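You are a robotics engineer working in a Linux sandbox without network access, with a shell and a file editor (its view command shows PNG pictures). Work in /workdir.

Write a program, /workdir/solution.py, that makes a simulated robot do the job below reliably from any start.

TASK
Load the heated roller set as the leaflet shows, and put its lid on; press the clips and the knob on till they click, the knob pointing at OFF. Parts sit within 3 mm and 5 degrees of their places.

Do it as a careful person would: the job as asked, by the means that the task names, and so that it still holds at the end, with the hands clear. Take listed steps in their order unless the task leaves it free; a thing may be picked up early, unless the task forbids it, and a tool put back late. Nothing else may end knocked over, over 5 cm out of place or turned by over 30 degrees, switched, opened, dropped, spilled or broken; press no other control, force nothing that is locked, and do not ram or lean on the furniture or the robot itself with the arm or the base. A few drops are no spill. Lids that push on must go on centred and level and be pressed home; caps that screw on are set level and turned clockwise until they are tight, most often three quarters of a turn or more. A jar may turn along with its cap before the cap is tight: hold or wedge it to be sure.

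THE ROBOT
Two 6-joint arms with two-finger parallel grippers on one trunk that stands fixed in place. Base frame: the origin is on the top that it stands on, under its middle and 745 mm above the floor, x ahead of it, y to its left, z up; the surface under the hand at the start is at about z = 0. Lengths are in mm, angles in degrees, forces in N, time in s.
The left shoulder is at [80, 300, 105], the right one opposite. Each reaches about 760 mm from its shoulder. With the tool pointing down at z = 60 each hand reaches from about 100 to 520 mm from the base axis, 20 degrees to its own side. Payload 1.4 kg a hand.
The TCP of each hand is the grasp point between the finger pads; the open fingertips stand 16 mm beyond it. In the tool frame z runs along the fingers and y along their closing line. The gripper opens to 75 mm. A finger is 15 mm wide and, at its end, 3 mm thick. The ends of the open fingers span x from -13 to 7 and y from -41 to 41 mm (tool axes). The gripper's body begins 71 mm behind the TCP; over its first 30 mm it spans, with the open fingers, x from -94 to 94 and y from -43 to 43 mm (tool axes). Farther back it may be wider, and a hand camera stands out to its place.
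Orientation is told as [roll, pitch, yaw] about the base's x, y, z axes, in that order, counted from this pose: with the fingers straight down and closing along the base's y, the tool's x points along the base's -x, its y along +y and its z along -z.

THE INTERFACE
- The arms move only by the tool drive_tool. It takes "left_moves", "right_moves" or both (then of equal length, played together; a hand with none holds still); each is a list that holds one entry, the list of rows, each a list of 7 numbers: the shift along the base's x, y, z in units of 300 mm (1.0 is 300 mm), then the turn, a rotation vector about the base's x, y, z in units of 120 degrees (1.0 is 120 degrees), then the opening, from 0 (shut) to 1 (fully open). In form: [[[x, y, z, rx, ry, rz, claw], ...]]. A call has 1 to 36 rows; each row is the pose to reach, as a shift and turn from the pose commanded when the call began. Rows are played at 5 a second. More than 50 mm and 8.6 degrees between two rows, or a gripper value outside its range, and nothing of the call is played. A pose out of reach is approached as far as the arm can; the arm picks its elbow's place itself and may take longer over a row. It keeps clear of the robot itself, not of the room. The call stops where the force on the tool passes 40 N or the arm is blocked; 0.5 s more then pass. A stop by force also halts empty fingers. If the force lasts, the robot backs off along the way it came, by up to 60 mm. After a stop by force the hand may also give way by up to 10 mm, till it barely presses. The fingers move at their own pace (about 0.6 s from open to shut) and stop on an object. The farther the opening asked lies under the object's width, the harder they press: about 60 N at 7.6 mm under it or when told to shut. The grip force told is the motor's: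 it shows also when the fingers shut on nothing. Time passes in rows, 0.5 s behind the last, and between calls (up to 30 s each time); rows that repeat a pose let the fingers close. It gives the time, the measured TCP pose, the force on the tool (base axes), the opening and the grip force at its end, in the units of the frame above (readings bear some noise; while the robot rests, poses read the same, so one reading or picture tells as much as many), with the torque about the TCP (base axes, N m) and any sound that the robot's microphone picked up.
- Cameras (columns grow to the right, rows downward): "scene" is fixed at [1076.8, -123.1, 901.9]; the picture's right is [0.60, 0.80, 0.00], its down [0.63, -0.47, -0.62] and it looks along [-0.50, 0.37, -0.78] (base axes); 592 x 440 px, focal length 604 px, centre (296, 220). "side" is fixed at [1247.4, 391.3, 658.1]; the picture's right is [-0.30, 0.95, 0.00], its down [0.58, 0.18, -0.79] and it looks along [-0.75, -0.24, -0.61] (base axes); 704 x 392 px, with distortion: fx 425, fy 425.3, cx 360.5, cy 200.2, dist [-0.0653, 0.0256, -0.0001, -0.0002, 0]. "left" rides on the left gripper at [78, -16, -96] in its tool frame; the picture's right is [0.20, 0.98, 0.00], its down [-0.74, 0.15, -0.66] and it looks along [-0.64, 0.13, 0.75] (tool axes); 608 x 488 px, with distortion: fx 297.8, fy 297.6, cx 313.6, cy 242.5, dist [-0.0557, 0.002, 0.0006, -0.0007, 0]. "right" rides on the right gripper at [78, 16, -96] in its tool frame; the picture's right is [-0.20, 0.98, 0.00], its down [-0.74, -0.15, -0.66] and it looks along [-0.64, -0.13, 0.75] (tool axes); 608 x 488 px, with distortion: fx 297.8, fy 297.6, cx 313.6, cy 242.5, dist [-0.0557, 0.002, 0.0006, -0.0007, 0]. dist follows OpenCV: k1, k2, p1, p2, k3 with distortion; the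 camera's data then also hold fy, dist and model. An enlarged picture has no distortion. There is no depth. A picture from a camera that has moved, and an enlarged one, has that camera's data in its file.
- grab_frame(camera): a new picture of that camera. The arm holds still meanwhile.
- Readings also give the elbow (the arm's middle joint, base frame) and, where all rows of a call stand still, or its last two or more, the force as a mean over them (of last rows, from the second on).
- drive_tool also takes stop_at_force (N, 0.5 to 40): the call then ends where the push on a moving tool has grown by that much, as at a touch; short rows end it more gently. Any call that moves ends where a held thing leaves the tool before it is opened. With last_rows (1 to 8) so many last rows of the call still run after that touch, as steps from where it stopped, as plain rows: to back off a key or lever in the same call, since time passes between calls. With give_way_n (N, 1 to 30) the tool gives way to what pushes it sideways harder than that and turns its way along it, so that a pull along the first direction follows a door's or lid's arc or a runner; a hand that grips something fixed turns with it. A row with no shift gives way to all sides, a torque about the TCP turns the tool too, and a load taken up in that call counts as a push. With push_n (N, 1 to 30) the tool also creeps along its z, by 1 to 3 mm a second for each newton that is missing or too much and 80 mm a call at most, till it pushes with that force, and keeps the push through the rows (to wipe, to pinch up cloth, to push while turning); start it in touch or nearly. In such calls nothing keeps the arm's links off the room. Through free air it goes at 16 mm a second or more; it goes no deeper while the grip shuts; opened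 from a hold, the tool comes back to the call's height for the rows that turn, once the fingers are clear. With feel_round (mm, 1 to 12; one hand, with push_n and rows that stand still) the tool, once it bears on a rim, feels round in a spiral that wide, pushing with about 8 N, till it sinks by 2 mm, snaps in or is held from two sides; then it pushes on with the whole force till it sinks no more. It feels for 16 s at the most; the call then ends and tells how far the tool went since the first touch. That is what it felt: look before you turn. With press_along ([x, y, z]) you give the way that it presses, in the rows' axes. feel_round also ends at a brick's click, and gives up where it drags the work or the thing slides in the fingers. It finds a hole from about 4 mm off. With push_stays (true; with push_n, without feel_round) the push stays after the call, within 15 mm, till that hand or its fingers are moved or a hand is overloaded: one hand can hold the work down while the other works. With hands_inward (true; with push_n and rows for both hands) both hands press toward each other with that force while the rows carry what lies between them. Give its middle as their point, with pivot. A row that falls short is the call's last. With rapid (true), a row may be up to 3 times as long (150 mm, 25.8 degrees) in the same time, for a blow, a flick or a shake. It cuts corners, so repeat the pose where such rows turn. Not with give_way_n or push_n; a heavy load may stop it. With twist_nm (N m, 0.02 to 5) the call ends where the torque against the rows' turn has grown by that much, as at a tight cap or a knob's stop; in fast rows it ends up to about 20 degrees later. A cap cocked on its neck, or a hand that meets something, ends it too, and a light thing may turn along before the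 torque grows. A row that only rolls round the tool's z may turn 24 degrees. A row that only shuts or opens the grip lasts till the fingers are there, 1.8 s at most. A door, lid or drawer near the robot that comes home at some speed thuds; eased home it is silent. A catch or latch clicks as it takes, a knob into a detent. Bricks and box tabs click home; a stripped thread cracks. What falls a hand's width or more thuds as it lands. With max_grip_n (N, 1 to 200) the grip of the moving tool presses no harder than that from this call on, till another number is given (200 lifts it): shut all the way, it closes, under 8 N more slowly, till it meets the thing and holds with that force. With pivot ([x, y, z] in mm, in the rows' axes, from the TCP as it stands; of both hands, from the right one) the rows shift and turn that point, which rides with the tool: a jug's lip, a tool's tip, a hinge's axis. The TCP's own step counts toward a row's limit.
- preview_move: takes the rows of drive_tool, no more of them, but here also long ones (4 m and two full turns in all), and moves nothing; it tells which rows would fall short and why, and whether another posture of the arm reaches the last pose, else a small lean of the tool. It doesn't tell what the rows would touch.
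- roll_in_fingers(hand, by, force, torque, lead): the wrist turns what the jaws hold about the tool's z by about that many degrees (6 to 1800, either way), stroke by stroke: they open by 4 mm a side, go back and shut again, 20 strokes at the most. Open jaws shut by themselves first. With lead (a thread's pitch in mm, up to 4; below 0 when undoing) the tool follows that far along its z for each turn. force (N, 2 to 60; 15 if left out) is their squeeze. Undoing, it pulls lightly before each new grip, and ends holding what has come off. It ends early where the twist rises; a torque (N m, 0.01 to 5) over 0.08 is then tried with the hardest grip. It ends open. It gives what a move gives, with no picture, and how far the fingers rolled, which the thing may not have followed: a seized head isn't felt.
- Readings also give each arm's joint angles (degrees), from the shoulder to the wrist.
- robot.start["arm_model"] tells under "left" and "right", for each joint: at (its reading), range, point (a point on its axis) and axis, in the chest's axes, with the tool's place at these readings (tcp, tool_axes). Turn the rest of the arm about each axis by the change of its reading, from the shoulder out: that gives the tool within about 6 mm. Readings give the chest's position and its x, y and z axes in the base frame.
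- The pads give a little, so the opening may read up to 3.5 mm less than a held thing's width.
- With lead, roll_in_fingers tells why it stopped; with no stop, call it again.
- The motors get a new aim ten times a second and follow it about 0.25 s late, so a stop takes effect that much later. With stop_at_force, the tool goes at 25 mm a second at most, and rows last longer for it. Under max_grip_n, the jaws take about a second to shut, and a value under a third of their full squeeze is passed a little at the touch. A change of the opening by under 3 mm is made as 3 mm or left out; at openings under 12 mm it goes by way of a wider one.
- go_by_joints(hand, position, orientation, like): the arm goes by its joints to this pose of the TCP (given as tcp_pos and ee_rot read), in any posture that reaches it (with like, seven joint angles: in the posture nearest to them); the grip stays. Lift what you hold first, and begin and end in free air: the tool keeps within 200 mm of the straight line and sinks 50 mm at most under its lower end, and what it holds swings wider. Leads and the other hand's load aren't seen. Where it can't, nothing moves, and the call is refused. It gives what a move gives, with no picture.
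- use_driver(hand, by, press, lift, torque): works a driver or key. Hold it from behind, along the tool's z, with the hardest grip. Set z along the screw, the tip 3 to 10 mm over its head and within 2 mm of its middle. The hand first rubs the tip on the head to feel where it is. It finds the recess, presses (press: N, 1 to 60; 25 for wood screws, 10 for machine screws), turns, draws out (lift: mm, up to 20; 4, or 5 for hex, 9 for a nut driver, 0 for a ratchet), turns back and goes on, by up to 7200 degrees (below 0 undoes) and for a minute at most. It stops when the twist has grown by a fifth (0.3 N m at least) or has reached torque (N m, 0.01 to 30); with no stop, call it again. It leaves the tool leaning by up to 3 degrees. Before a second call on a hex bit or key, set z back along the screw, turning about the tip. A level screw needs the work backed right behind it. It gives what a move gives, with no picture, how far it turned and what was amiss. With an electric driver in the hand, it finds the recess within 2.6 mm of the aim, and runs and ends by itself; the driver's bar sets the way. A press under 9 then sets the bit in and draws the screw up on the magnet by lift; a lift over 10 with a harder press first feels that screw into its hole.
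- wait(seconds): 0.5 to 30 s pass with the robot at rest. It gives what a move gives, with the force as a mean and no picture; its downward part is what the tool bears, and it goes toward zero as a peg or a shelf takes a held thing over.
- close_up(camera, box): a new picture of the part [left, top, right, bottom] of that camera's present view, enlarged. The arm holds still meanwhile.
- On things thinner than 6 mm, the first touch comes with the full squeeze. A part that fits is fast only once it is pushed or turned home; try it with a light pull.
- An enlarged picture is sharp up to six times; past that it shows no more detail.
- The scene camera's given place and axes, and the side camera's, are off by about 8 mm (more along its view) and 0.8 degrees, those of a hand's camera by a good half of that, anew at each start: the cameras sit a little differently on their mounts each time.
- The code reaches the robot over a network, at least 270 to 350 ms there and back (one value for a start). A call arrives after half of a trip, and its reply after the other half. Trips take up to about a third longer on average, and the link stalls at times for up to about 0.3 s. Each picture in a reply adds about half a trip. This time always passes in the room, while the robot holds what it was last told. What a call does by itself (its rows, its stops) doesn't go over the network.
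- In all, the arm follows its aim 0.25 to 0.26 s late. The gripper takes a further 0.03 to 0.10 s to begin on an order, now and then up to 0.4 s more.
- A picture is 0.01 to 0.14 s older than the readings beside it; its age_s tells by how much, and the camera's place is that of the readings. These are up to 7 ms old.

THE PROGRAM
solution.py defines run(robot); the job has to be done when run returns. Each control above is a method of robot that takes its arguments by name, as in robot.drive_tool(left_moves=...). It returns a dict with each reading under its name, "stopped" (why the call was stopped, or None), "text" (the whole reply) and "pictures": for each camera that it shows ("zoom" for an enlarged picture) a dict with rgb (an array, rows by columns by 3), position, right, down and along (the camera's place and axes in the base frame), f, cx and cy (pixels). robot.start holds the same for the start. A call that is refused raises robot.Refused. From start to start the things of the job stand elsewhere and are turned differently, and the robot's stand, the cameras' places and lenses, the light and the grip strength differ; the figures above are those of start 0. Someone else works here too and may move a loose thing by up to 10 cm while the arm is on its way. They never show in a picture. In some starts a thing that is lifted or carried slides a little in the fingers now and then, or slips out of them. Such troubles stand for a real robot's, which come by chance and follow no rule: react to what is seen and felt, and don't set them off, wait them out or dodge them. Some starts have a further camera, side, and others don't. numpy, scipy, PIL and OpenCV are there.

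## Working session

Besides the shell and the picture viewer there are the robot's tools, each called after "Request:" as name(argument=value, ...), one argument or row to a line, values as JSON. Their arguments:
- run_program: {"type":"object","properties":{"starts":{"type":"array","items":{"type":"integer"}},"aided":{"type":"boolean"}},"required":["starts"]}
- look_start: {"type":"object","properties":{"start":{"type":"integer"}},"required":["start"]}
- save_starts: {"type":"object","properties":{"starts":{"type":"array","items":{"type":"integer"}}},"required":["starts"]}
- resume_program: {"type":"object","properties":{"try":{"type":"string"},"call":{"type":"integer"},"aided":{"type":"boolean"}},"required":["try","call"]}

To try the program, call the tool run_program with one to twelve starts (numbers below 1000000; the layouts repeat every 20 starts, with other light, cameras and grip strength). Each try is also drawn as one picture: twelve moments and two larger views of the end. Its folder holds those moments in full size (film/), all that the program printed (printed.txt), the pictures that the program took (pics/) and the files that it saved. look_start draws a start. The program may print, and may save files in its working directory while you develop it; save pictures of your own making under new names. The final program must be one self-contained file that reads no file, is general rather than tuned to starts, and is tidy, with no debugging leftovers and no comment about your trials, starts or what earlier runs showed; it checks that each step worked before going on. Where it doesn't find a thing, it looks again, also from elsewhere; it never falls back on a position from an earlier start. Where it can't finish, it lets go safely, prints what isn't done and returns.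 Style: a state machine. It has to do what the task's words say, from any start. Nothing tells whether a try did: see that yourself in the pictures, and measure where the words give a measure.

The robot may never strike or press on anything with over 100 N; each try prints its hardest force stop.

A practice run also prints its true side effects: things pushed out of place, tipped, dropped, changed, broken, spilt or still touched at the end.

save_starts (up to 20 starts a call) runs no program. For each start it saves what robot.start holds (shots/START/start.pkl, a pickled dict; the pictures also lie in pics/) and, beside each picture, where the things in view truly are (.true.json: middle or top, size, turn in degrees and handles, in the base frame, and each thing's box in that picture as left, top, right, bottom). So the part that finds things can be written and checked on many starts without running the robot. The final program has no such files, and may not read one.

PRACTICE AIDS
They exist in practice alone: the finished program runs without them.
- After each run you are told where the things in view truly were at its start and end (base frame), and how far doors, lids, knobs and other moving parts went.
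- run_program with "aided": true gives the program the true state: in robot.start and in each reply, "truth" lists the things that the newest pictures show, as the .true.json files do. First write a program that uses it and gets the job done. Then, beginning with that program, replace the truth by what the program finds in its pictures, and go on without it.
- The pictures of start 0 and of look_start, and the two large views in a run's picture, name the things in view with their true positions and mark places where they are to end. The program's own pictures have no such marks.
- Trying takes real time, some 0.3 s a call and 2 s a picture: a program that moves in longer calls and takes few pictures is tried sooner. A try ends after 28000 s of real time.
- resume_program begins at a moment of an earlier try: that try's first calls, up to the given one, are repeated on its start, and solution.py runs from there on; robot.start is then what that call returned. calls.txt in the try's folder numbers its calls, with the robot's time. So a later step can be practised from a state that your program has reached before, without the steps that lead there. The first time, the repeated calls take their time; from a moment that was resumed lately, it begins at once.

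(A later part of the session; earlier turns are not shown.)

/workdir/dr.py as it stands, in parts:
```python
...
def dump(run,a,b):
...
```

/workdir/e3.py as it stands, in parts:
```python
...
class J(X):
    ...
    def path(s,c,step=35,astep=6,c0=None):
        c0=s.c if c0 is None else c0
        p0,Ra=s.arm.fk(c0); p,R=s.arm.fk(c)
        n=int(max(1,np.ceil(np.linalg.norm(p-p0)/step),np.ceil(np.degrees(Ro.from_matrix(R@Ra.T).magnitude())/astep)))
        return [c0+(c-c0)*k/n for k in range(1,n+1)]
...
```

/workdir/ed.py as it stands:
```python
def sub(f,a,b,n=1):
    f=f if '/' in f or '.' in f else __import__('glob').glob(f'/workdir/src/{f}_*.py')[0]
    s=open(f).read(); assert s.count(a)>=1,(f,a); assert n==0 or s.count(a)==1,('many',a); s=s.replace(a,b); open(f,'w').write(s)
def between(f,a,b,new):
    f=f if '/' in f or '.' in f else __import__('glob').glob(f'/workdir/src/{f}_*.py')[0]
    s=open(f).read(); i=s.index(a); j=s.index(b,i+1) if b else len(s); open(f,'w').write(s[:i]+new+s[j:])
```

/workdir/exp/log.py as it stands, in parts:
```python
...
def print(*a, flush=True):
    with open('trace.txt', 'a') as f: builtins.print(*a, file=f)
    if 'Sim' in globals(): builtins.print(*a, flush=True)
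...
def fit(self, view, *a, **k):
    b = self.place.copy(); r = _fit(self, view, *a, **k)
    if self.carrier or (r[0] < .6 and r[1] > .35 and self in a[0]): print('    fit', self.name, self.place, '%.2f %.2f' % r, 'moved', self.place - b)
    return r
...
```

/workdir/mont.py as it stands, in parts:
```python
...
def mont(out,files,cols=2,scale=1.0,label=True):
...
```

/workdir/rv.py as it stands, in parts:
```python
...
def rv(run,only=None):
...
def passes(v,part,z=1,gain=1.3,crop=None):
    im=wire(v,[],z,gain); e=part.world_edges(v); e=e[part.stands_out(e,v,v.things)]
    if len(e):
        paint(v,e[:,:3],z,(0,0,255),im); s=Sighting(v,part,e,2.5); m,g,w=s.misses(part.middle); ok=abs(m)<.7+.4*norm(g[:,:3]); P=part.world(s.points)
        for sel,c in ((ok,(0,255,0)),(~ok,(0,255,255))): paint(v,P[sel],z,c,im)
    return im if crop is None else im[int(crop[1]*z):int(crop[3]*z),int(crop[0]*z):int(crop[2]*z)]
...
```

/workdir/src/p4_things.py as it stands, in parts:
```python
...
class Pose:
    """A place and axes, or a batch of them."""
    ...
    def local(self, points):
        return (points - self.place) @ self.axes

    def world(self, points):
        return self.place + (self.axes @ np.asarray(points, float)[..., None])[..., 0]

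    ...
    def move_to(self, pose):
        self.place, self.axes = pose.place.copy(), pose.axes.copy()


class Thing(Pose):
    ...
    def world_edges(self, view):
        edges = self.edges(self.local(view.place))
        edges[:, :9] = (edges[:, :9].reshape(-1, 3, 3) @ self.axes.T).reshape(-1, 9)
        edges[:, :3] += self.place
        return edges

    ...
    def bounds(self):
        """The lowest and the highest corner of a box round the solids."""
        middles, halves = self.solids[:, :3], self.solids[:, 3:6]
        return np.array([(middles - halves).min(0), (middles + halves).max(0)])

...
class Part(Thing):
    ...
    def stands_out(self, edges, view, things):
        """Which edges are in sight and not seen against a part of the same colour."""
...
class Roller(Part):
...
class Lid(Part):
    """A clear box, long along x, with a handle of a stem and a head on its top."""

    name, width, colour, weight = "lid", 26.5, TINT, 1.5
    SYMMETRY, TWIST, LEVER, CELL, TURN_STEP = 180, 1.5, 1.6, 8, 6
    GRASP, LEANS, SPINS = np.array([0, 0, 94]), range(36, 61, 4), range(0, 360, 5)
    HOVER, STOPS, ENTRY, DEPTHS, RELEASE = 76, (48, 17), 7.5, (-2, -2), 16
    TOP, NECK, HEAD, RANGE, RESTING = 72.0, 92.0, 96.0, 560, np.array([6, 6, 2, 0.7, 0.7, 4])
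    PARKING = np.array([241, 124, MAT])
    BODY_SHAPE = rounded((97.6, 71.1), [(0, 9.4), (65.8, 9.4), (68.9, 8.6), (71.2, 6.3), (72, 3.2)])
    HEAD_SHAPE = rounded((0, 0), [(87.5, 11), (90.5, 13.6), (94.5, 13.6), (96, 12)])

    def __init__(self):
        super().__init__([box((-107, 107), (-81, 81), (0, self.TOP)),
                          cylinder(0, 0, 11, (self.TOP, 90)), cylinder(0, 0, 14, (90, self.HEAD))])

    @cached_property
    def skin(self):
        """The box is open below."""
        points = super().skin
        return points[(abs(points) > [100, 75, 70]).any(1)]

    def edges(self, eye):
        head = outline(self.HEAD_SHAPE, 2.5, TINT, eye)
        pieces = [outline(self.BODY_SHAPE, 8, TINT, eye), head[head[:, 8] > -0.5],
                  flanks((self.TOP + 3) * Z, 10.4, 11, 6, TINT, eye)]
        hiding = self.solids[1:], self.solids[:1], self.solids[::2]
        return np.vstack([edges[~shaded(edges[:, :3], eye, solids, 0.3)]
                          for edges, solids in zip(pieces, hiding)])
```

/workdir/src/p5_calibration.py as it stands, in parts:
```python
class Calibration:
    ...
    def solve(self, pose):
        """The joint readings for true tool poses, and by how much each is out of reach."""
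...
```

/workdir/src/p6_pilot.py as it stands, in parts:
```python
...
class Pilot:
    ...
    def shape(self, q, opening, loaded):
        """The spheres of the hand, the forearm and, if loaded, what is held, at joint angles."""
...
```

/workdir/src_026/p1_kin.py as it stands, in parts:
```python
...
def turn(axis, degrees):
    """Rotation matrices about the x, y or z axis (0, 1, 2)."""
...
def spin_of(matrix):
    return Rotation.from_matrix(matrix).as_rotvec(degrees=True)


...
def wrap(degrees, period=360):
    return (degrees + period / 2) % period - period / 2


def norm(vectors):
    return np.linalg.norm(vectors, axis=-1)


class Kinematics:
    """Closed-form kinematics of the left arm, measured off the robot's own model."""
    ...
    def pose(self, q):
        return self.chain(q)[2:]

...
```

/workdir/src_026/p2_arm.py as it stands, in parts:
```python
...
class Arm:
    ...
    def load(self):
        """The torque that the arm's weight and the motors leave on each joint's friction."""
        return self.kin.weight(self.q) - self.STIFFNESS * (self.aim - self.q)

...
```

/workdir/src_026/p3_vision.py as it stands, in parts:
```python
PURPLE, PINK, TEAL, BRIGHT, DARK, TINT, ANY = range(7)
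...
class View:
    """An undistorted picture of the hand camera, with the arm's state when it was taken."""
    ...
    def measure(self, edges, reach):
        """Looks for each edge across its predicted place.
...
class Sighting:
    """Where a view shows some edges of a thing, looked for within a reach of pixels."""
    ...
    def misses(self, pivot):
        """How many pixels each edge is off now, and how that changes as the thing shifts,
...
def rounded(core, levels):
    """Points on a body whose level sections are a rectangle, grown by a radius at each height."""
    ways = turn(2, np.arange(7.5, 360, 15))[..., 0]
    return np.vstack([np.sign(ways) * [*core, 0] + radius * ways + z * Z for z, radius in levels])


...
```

```bash
cd /workdir && cat > k6.py <<'E'
from rv import *
def true_lid(v,L,i):
    Hs=[t for l in L[:i+1] for t in l.get('truth',[]) if t['name']=='roller heater'][-1]; t=[t for t in v.truth if 'lid' in t['name']][0]
    Ht=Pose([*Hs['centre'][:2],0],turn(2,wrap(Hs['yaw']-180))); p=Ht.local(np.array(t['centre'],float)); yaw=t['yaw']-Hs['yaw']
    lid=[x for x in v.things if isinstance(x,Lid)][0]; z=p[2]-48
    if abs(z-51.2)<1: z=51.2
    lid.move_to(v.H@Pose([*p[:2],z],turn(2,yaw))); return lid
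if __name__=='__main__':
    run=sys.argv[1]; ks=[int(k) for k in sys.argv[2].split(',')]; L=pickle.load(open(f'runs/{run}/log.pkl','rb')); V=rv(run,ks); ims=[]
    for k in ks:
        v=V[k]; lid=true_lid(v,L,k); ims.append(passes(v,lid,z=1.3,gain=1.2))
    mont('v/a.png',ims,2)
E
python3 k6.py 026_start41 590,592,594,596
```

```text
(no output)
```

View /workdir/v/a.png

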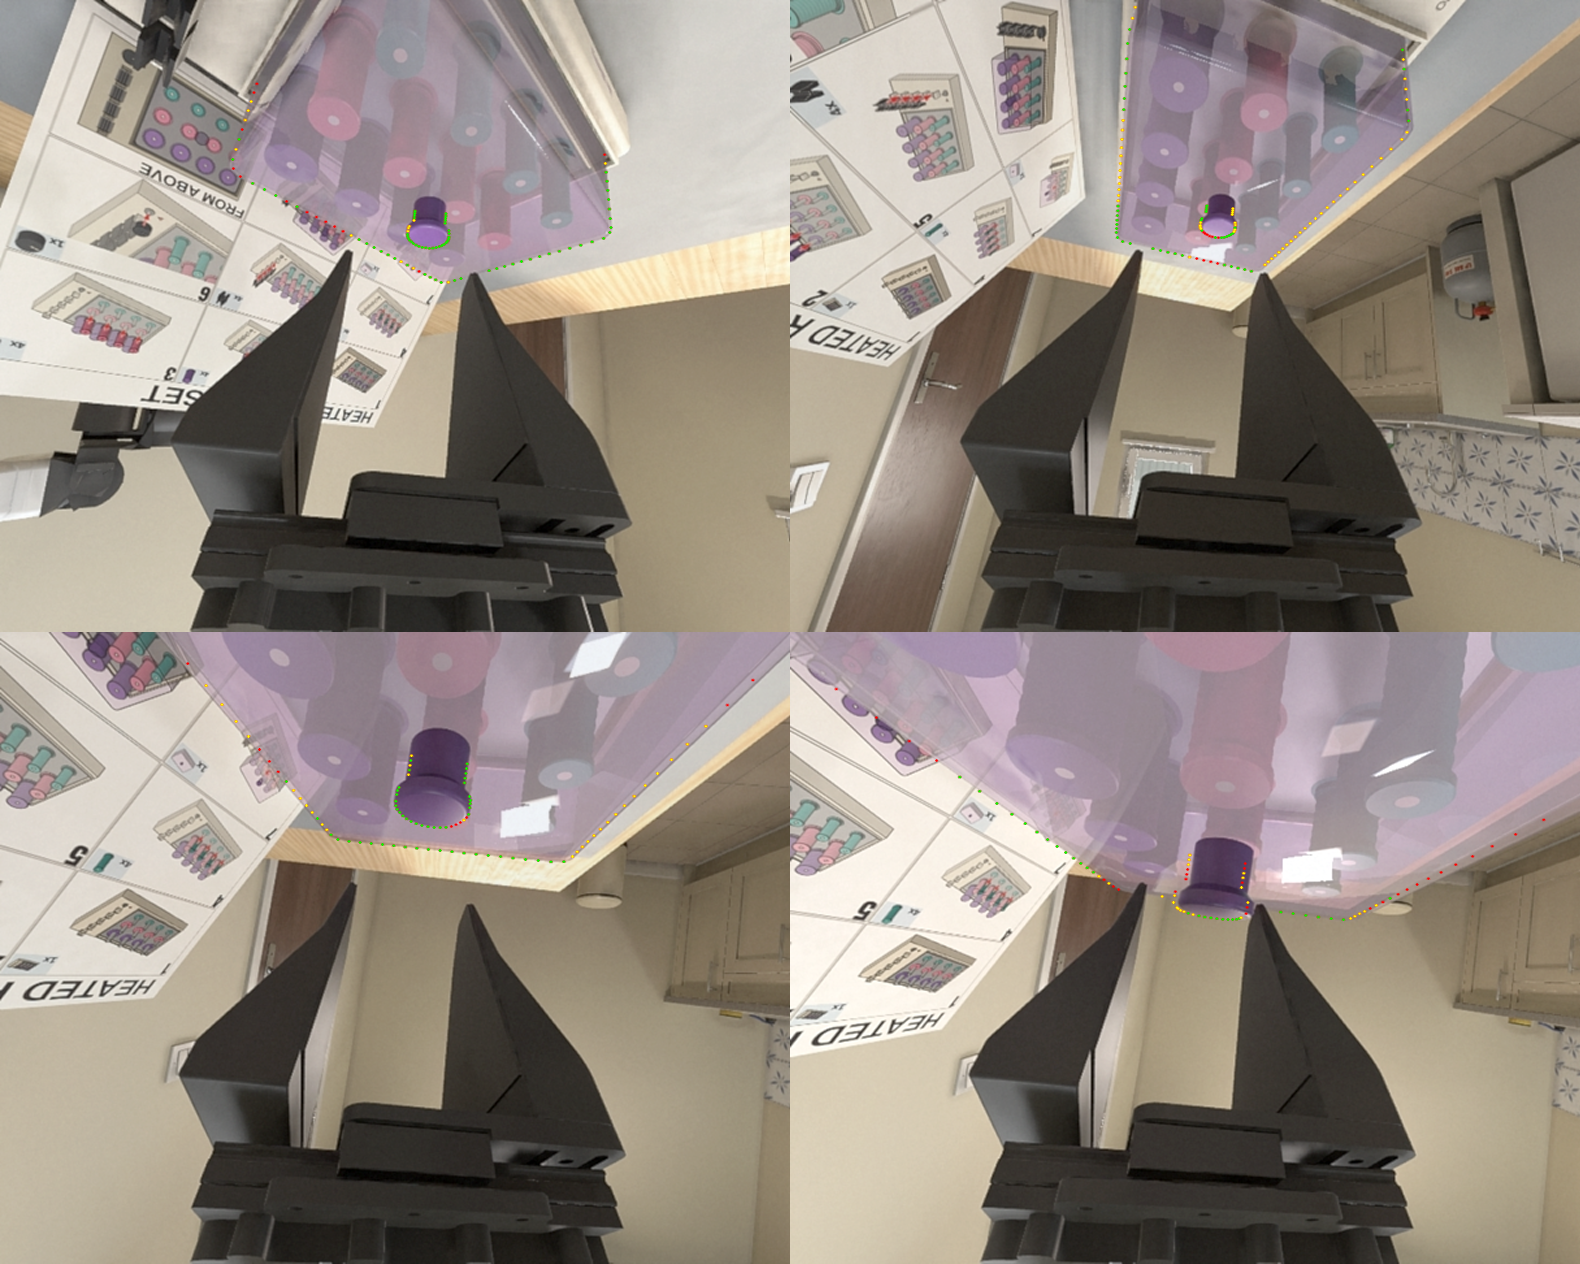

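```bash
cd /workdir && cat > k7.py <<'E'
from k6 import *
import glob
runs=[os.path.basename(r) for r in sorted(glob.glob('runs/026_start*')+glob.glob('runs/028_start*'))]
data=[]
for run in runs:
    try: L=pickle.load(open(f'runs/{run}/log.pkl','rb'))
    except Exception: continue
    ks=[i for i,l in enumerate(L) if 'things' in l and any(t[0]=='Lid' for t in l['things']) and any('lid' in t['name'] for t in l.get('truth',[]))]
    keep=[]
    for i in ks:
        l=L[i]; t=[t for t in l['truth'] if 'lid' in t['name']][0]; p=[x for x in l['things'] if x[0]=='Lid'][0][2]
        if t['tilt']<=1 and norm(Kinematics(L[0]).pose(l['q'])[0]-p)<(330 if p[2]>20 else 300): keep.append(i)
    far=[i for i in keep if [x for x in L[i]['things'] if x[0]=='Lid'][0][2][2]<20]; keep=[i for i in keep if i not in far[:-5]]
    V=rv(run,keep)
    for k in keep:
        v=V[k]; lid=true_lid(v,L,k); data.append((run,k,v,lid+0,lid.carrier is not None))
        v.C=v.truth=None
pickle.dump([(r,k,dict(rgb=v.rgb.astype(np.uint8),f=v.focal,cx=v.centre[0]+.5,cy=v.centre[1]+.5),v.place,v.axes,v.free.astype(bool),[(type(t).__name__,getattr(t,'colour',0),t.place,t.axes) for t in v.things],p.place,p.axes,h) for r,k,v,p,h in data],open('/tmp/lidviews.pkl','wb'))
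print(len(data))
E
timeout 550 python3 k7.py
cat > k8.py <<'E'
from rv import *
D=pickle.load(open('/tmp/lidviews.pkl','rb'))
def views():
    for run,k,pic_,place,axes,free,things,p,A,held in D:
        v=View(pic_,None,None,None); v.place,v.axes,v.free=place,axes,free.astype(np.float32); T=[]
        for n,c,tp,ta in things:
            t=Roller(c) if n=='Roller' else globals()[n](); t.move_to(Pose(tp,ta)); T.append(t)
        lid=[t for t in T if isinstance(t,Lid)][0]; lid.move_to(Pose(p,A)); yield run,k,v,T,lid,held
EL=np.array([-90,-45,0,15,30,45,60,75,90.])
def feats(P,N):
    el=np.degrees(np.arcsin(np.clip(N[:,2],-1,1))); hat=np.array([np.interp(el,EL,e) for e in np.eye(len(EL))]).T
    body=(norm(P[:,:2])>30); stem=~body&(P[:,2]<87); head=~body&~stem
    az=np.degrees(np.arctan2(abs(N[:,1]),abs(N[:,0]))); corner=np.sin(np.radians(2*az))**2*np.cos(np.radians(el))
    return np.c_[hat*body[:,None],hat*head[:,None],stem,corner*body,body*abs(N[:,0])*(1-corner)]
if __name__=='__main__':
    blocks=[]
    for run,k,v,T,lid,held in views():
        true=lid+0; f,s=lid.fit([v],T,np.array([3,3,2,.7,.7,1.5]))
        if f<.55: continue
        e=lid.world_edges(v); e=e[lid.stands_out(e,v,T)]; n,found,strong=v.measure(e,3); S=Sighting(v,lid,e,3); e=e[strong]
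        m,tw,w=S.misses(lid.middle); g=tw[:,:3]; N=g/norm(g)[:,None]; 
        d=np.r_[lid.middle-true.world(lid.bounds.mean(0)),spin_of(lid.axes@true.axes.T)]
        blocks.append((m,tw,feats(lid.local(e[:,:3]),N@lid.axes)*norm(g)[:,None],d,held,norm(g)))
    print(len(blocks),'mean pose error',np.mean([b[3] for b in blocks],0))
    nf=blocks[0][2].shape[1]; s=np.zeros(nf); X_=[np.zeros(6) for b in blocks]
    for it in range(8):
        Hh=np.eye(nf)/2**2; gg=np.zeros(nf); keep=[]
        for (m,tw,F,d,held,gn),x in zip(blocks,X_):
            r=m+tw@x+F@s; w=1/(.4**2+(.15*gn)**2+r**2)/max(1,len(m)/60); Pi=np.diag(1/np.array([.9,.9,.7,*([.8,.8] if held else [.2,.2]),.6])**2)
            A=Pi+tw.T*w@tw; B=tw.T*w@F; a=tw.T*w@m+Pi@d; Ai=np.linalg.inv(A)
            Hh+=F.T*w@F-B.T@Ai@B; gg+=F.T*w@m-B.T@Ai@a; keep.append((Ai,B,a))
        s=-np.linalg.solve(Hh,gg); X_=[-Ai@(a+B@s) for Ai,B,a in keep]
    sd=np.sqrt(np.diag(np.linalg.inv(Hh))); n=len(EL)
    print('el  ',EL); print('body',s[:n],'\n  sd',sd[:n]); print('head',s[n:2*n],'\n  sd',sd[n:2*n]); print('stem corner xside',s[2*n:],sd[2*n:])
    E_=np.array([b[3]+x for b,x in zip(blocks,X_)]); print('pose err after',E_.mean(0),E_.std(0))
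E
timeout 550 python3 k8.py
```

```text
197
192 mean pose error [-1.11  0.08  0.48  0.01  0.07 -0.13]
el   [-90. -45.   0.  15.  30.  45.  60.  75.  90.]
body [-0.97  0.05  0.63  0.61  0.87  1.43  0.73  0.6   0.19] 
  sd [0.21 0.08 0.05 0.07 0.06 0.06 0.06 0.06 0.07]
head [-0.   -0.37 -0.05  0.14  0.32  0.47  0.25  0.13 -0.59] 
  sd [2.   0.12 0.03 0.09 0.07 0.05 0.06 0.06 0.07]
stem corner xside [ 0.22 -0.25 -0.81] [0.01 0.06 0.04]
pose err after [-0.29  0.07  0.    0.04  0.1  -0.06] [0.96 0.97 0.56 0.22 0.27 0.31]
```

```bash
cd /workdir && python3 - <<'E'
from ed import *
sub('p4','rounded((97.6, 71.1), [(0, 9.4), (65.8, 9.4), (68.9, 8.6), (71.2, 6.3), (72, 3.2)])','rounded((97.4, 71.7), [(0, 9.4), (65.8, 9.4), (70.9, 7.8), (72.2, 4.5)])')
sub('p4','[(87.5, 11), (90.5, 13.6), (94.5, 13.6), (96, 12)]','[(87.8, 11), (90.8, 13.6), (95.2, 13.6), (95.8, 11)]')
sub('p4','* Z, 10.4, 11, 6, TINT','* Z, 10.6, 11, 6, TINT')
E
timeout 550 python3 k8.py
cat > k9.py <<'E'
from k8 import *
out={}
for run,k,v,T,lid,held in views():
    true=lid+0; lid.place=lid.place+np.random.default_rng(k).normal(size=3)*[1.5,1.5,.3]
    f,s=lid.fit([v],T); d=lid.middle-true.world(lid.bounds.mean(0)); dist=norm(v.place-lid.world(94*Z))
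    if f>.55: out.setdefault(('held' if held else 'free', 'mat' if true.place[2]<20 else 'up', 0 if dist<140 else 1 if dist<200 else 2),[]).append(np.r_[d,spin_of(lid.axes@true.axes.T),f])
for k,x in sorted(out.items()): print(k,len(x),np.mean(x,0),np.std(x,0))
E
timeout 300 python3 k9.py
```

```text
195 mean pose error [-0.32  0.19  0.08  0.07  0.19 -0.06]
el   [-90. -45.   0.  15.  30.  45.  60.  75.  90.]
body [-0.73 -0.46 -0.    0.2   0.09  0.2   0.04 -0.07 -0.1 ] 
  sd [0.2  0.08 0.05 0.06 0.06 0.06 0.05 0.06 0.07]
head [-0.   -0.09 -0.04 -0.21 -0.02  0.03  0.12  0.46 -0.51] 
  sd [2.   0.11 0.03 0.1  0.06 0.07 0.06 0.06 0.07]
stem corner xside [ 0.04  0.11 -0.08] [0.01 0.06 0.05]
pose err after [-0.29  0.07  0.    0.05  0.08 -0.07] [0.94 0.97 0.6  0.23 0.28 0.33]
('free', 'mat', 2) 88 [ 0.77 -0.23 -0.02  0.04  0.22 -0.14  0.9 ] [1.23 1.31 0.81 0.23 0.43 0.61 0.07]
('free', 'up', 0) 22 [-1.28  0.05  0.43 -0.12  0.16 -0.04  0.87] [1.01 0.65 0.34 0.06 0.18 0.42 0.07]
('free', 'up', 2) 27 [-0.6   0.35 -0.01  0.17  0.24 -0.04  0.83] [0.64 0.71 0.49 0.13 0.3  0.31 0.04]
('held', 'up', 0) 57 [-1.47  0.88  0.19  0.11  0.1  -0.03  0.75] [0.81 1.04 0.37 0.34 0.46 0.48 0.08]
```

```bash
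cd /workdir && python3 - <<'E'
from ed import *
sub('p4','(70.9, 7.8), (72.2, 4.5)','(70.9, 8.2), (72.1, 4.5)')
E
timeout 300 python3 k9.py; grep -vE "^    fit" runs/026_start50/trace.txt | cut -c1-150 | awk '/out of reach/&&!f{f=1; for(i=NR-22;i<NR;i++) print a[i]} {a[NR]=$0} f&&n++<14' 
```

```text
('free', 'mat', 2) 88 [ 1.11 -0.27 -0.26  0.05  0.12 -0.16  0.89] [1.45 1.33 0.89 0.21 0.44 0.56 0.07]
('free', 'up', 0) 22 [-0.81  0.1   0.32 -0.09  0.15  0.02  0.88] [0.97 0.59 0.31 0.06 0.15 0.52 0.07]
('free', 'up', 2) 27 [-0.6   0.36 -0.16  0.14  0.28 -0.08  0.84] [0.69 0.65 0.45 0.2  0.27 0.31 0.04]
('held', 'up', 0) 58 [-1.2   0.75  0.18  0.08  0.05 -0.17  0.76] [1.03 0.97 0.35 0.33 0.48 0.54 0.09]
[365 740s] approach
  look #367  seen 39.0 0.97 0.6 at [667.4 266.2  75.7] lean 44 heading 5
  look #369   5.0 0.0 0.0 at [667.4 261.6  40. ] lean 44 heading 5
[369 749s] grasp
[371 754s] carry
  look #373 due seen 80.0 0.78 1.8 at [379.9 109.8 129.4] lean 44 heading 0
[374 760s] align
  look #376 due seen 86.0 0.84 1.0 at [429.4 114.2 110.6] lean 45 heading -0
[380 771s] insert
inserted [-2.3 -0.5 11.7] 8.0
[382 776s] release
[384 779s] press
  look #386  seen 70.0 0.87 3.4 at [432.  111.9 114.3] lean 13 heading -2
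seated clip 0.94 0.88 [ 0.2  0.6 -1.6] [0.3 0.1 0.2]
pushed 12 [-3.1  2.2  8.6] [ 0.7 -1.4  3.3] False
SOUND 394 snap
pushed 22 [ 1.8 -0.8 19.9] [0.9 0.1 1.7] True
[395 800s] release
[397 803s] verify
  look #398 due seen 74.0 0.82 0.8 at [433.8 110.9 118.8] lean 14 heading -2
seated clip 0.87 0.87 [-0.6  0.5 -2.1] [-0.6  0.2  0.7]
[398 803s] choose
choose: the clip is out of reach
[398 803s] recover
[400 808s] search
  look #402 due seen 166.0 0.9 2.9 at [437.2 294.5 142.2] lean 22 heading -34
[402 811s] choose
choose: the clip is out of reach
[402 811s] recover
[404 818s] search
  look #406 due seen 133.0 0.87 2.0 at [472.6 293.3 110.2] lean 20 heading -83
  look #408 due seen 220.0 0.87 0.7 at [577.8 334.5 120.9] lean 41 heading -54
  look #410 due seen 193.0 0.89 0.6 at [309.6 261.  148.3] lean 10 heading -95
[410 835s] choose
choose: the clip is out of reach
[410 835s] recover
```

```bash
cd /workdir && wc -l src/*.py && cat mk.sh mocks.sh
```

```text
  131 src/p1_kin.py
  133 src/p2_arm.py
  251 src/p3_vision.py
  329 src/p4_things.py
  204 src/p5_calibration.py
  280 src/p6_pilot.py
  677 src/p7_task.py
 2005 total
#!/bin/sh
# mk.sh [experiment files]: builds solution.py from the parts
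cd /workdir && cat src/p*.py "$@" > solution.py
#!/bin/sh
# mocks.sh starts... : runs the mock, two at a time; output in /tmp/m_N.txt
for s in "$@"; do echo $s; done | xargs -P 2 -I{} sh -c 'OMP_NUM_THREADS=1 OPENBLAS_NUM_THREADS=1 DRY=/tmp/dry{} timeout 500 python3 sim.py {} exp/log.py $PATCH > /tmp/m_{}.txt 2>&1'
for s in "$@"; do echo "== $s set_downs $(grep -c '] set_down' /tmp/m_$s.txt) touches $(grep -c 'SIM touch' /tmp/m_$s.txt) "; grep -E '^(hook|pinch|swept)' /tmp/m_$s.txt | cut -c1-170; tail -2 /tmp/m_$s.txt | cut -c1-250; done
```

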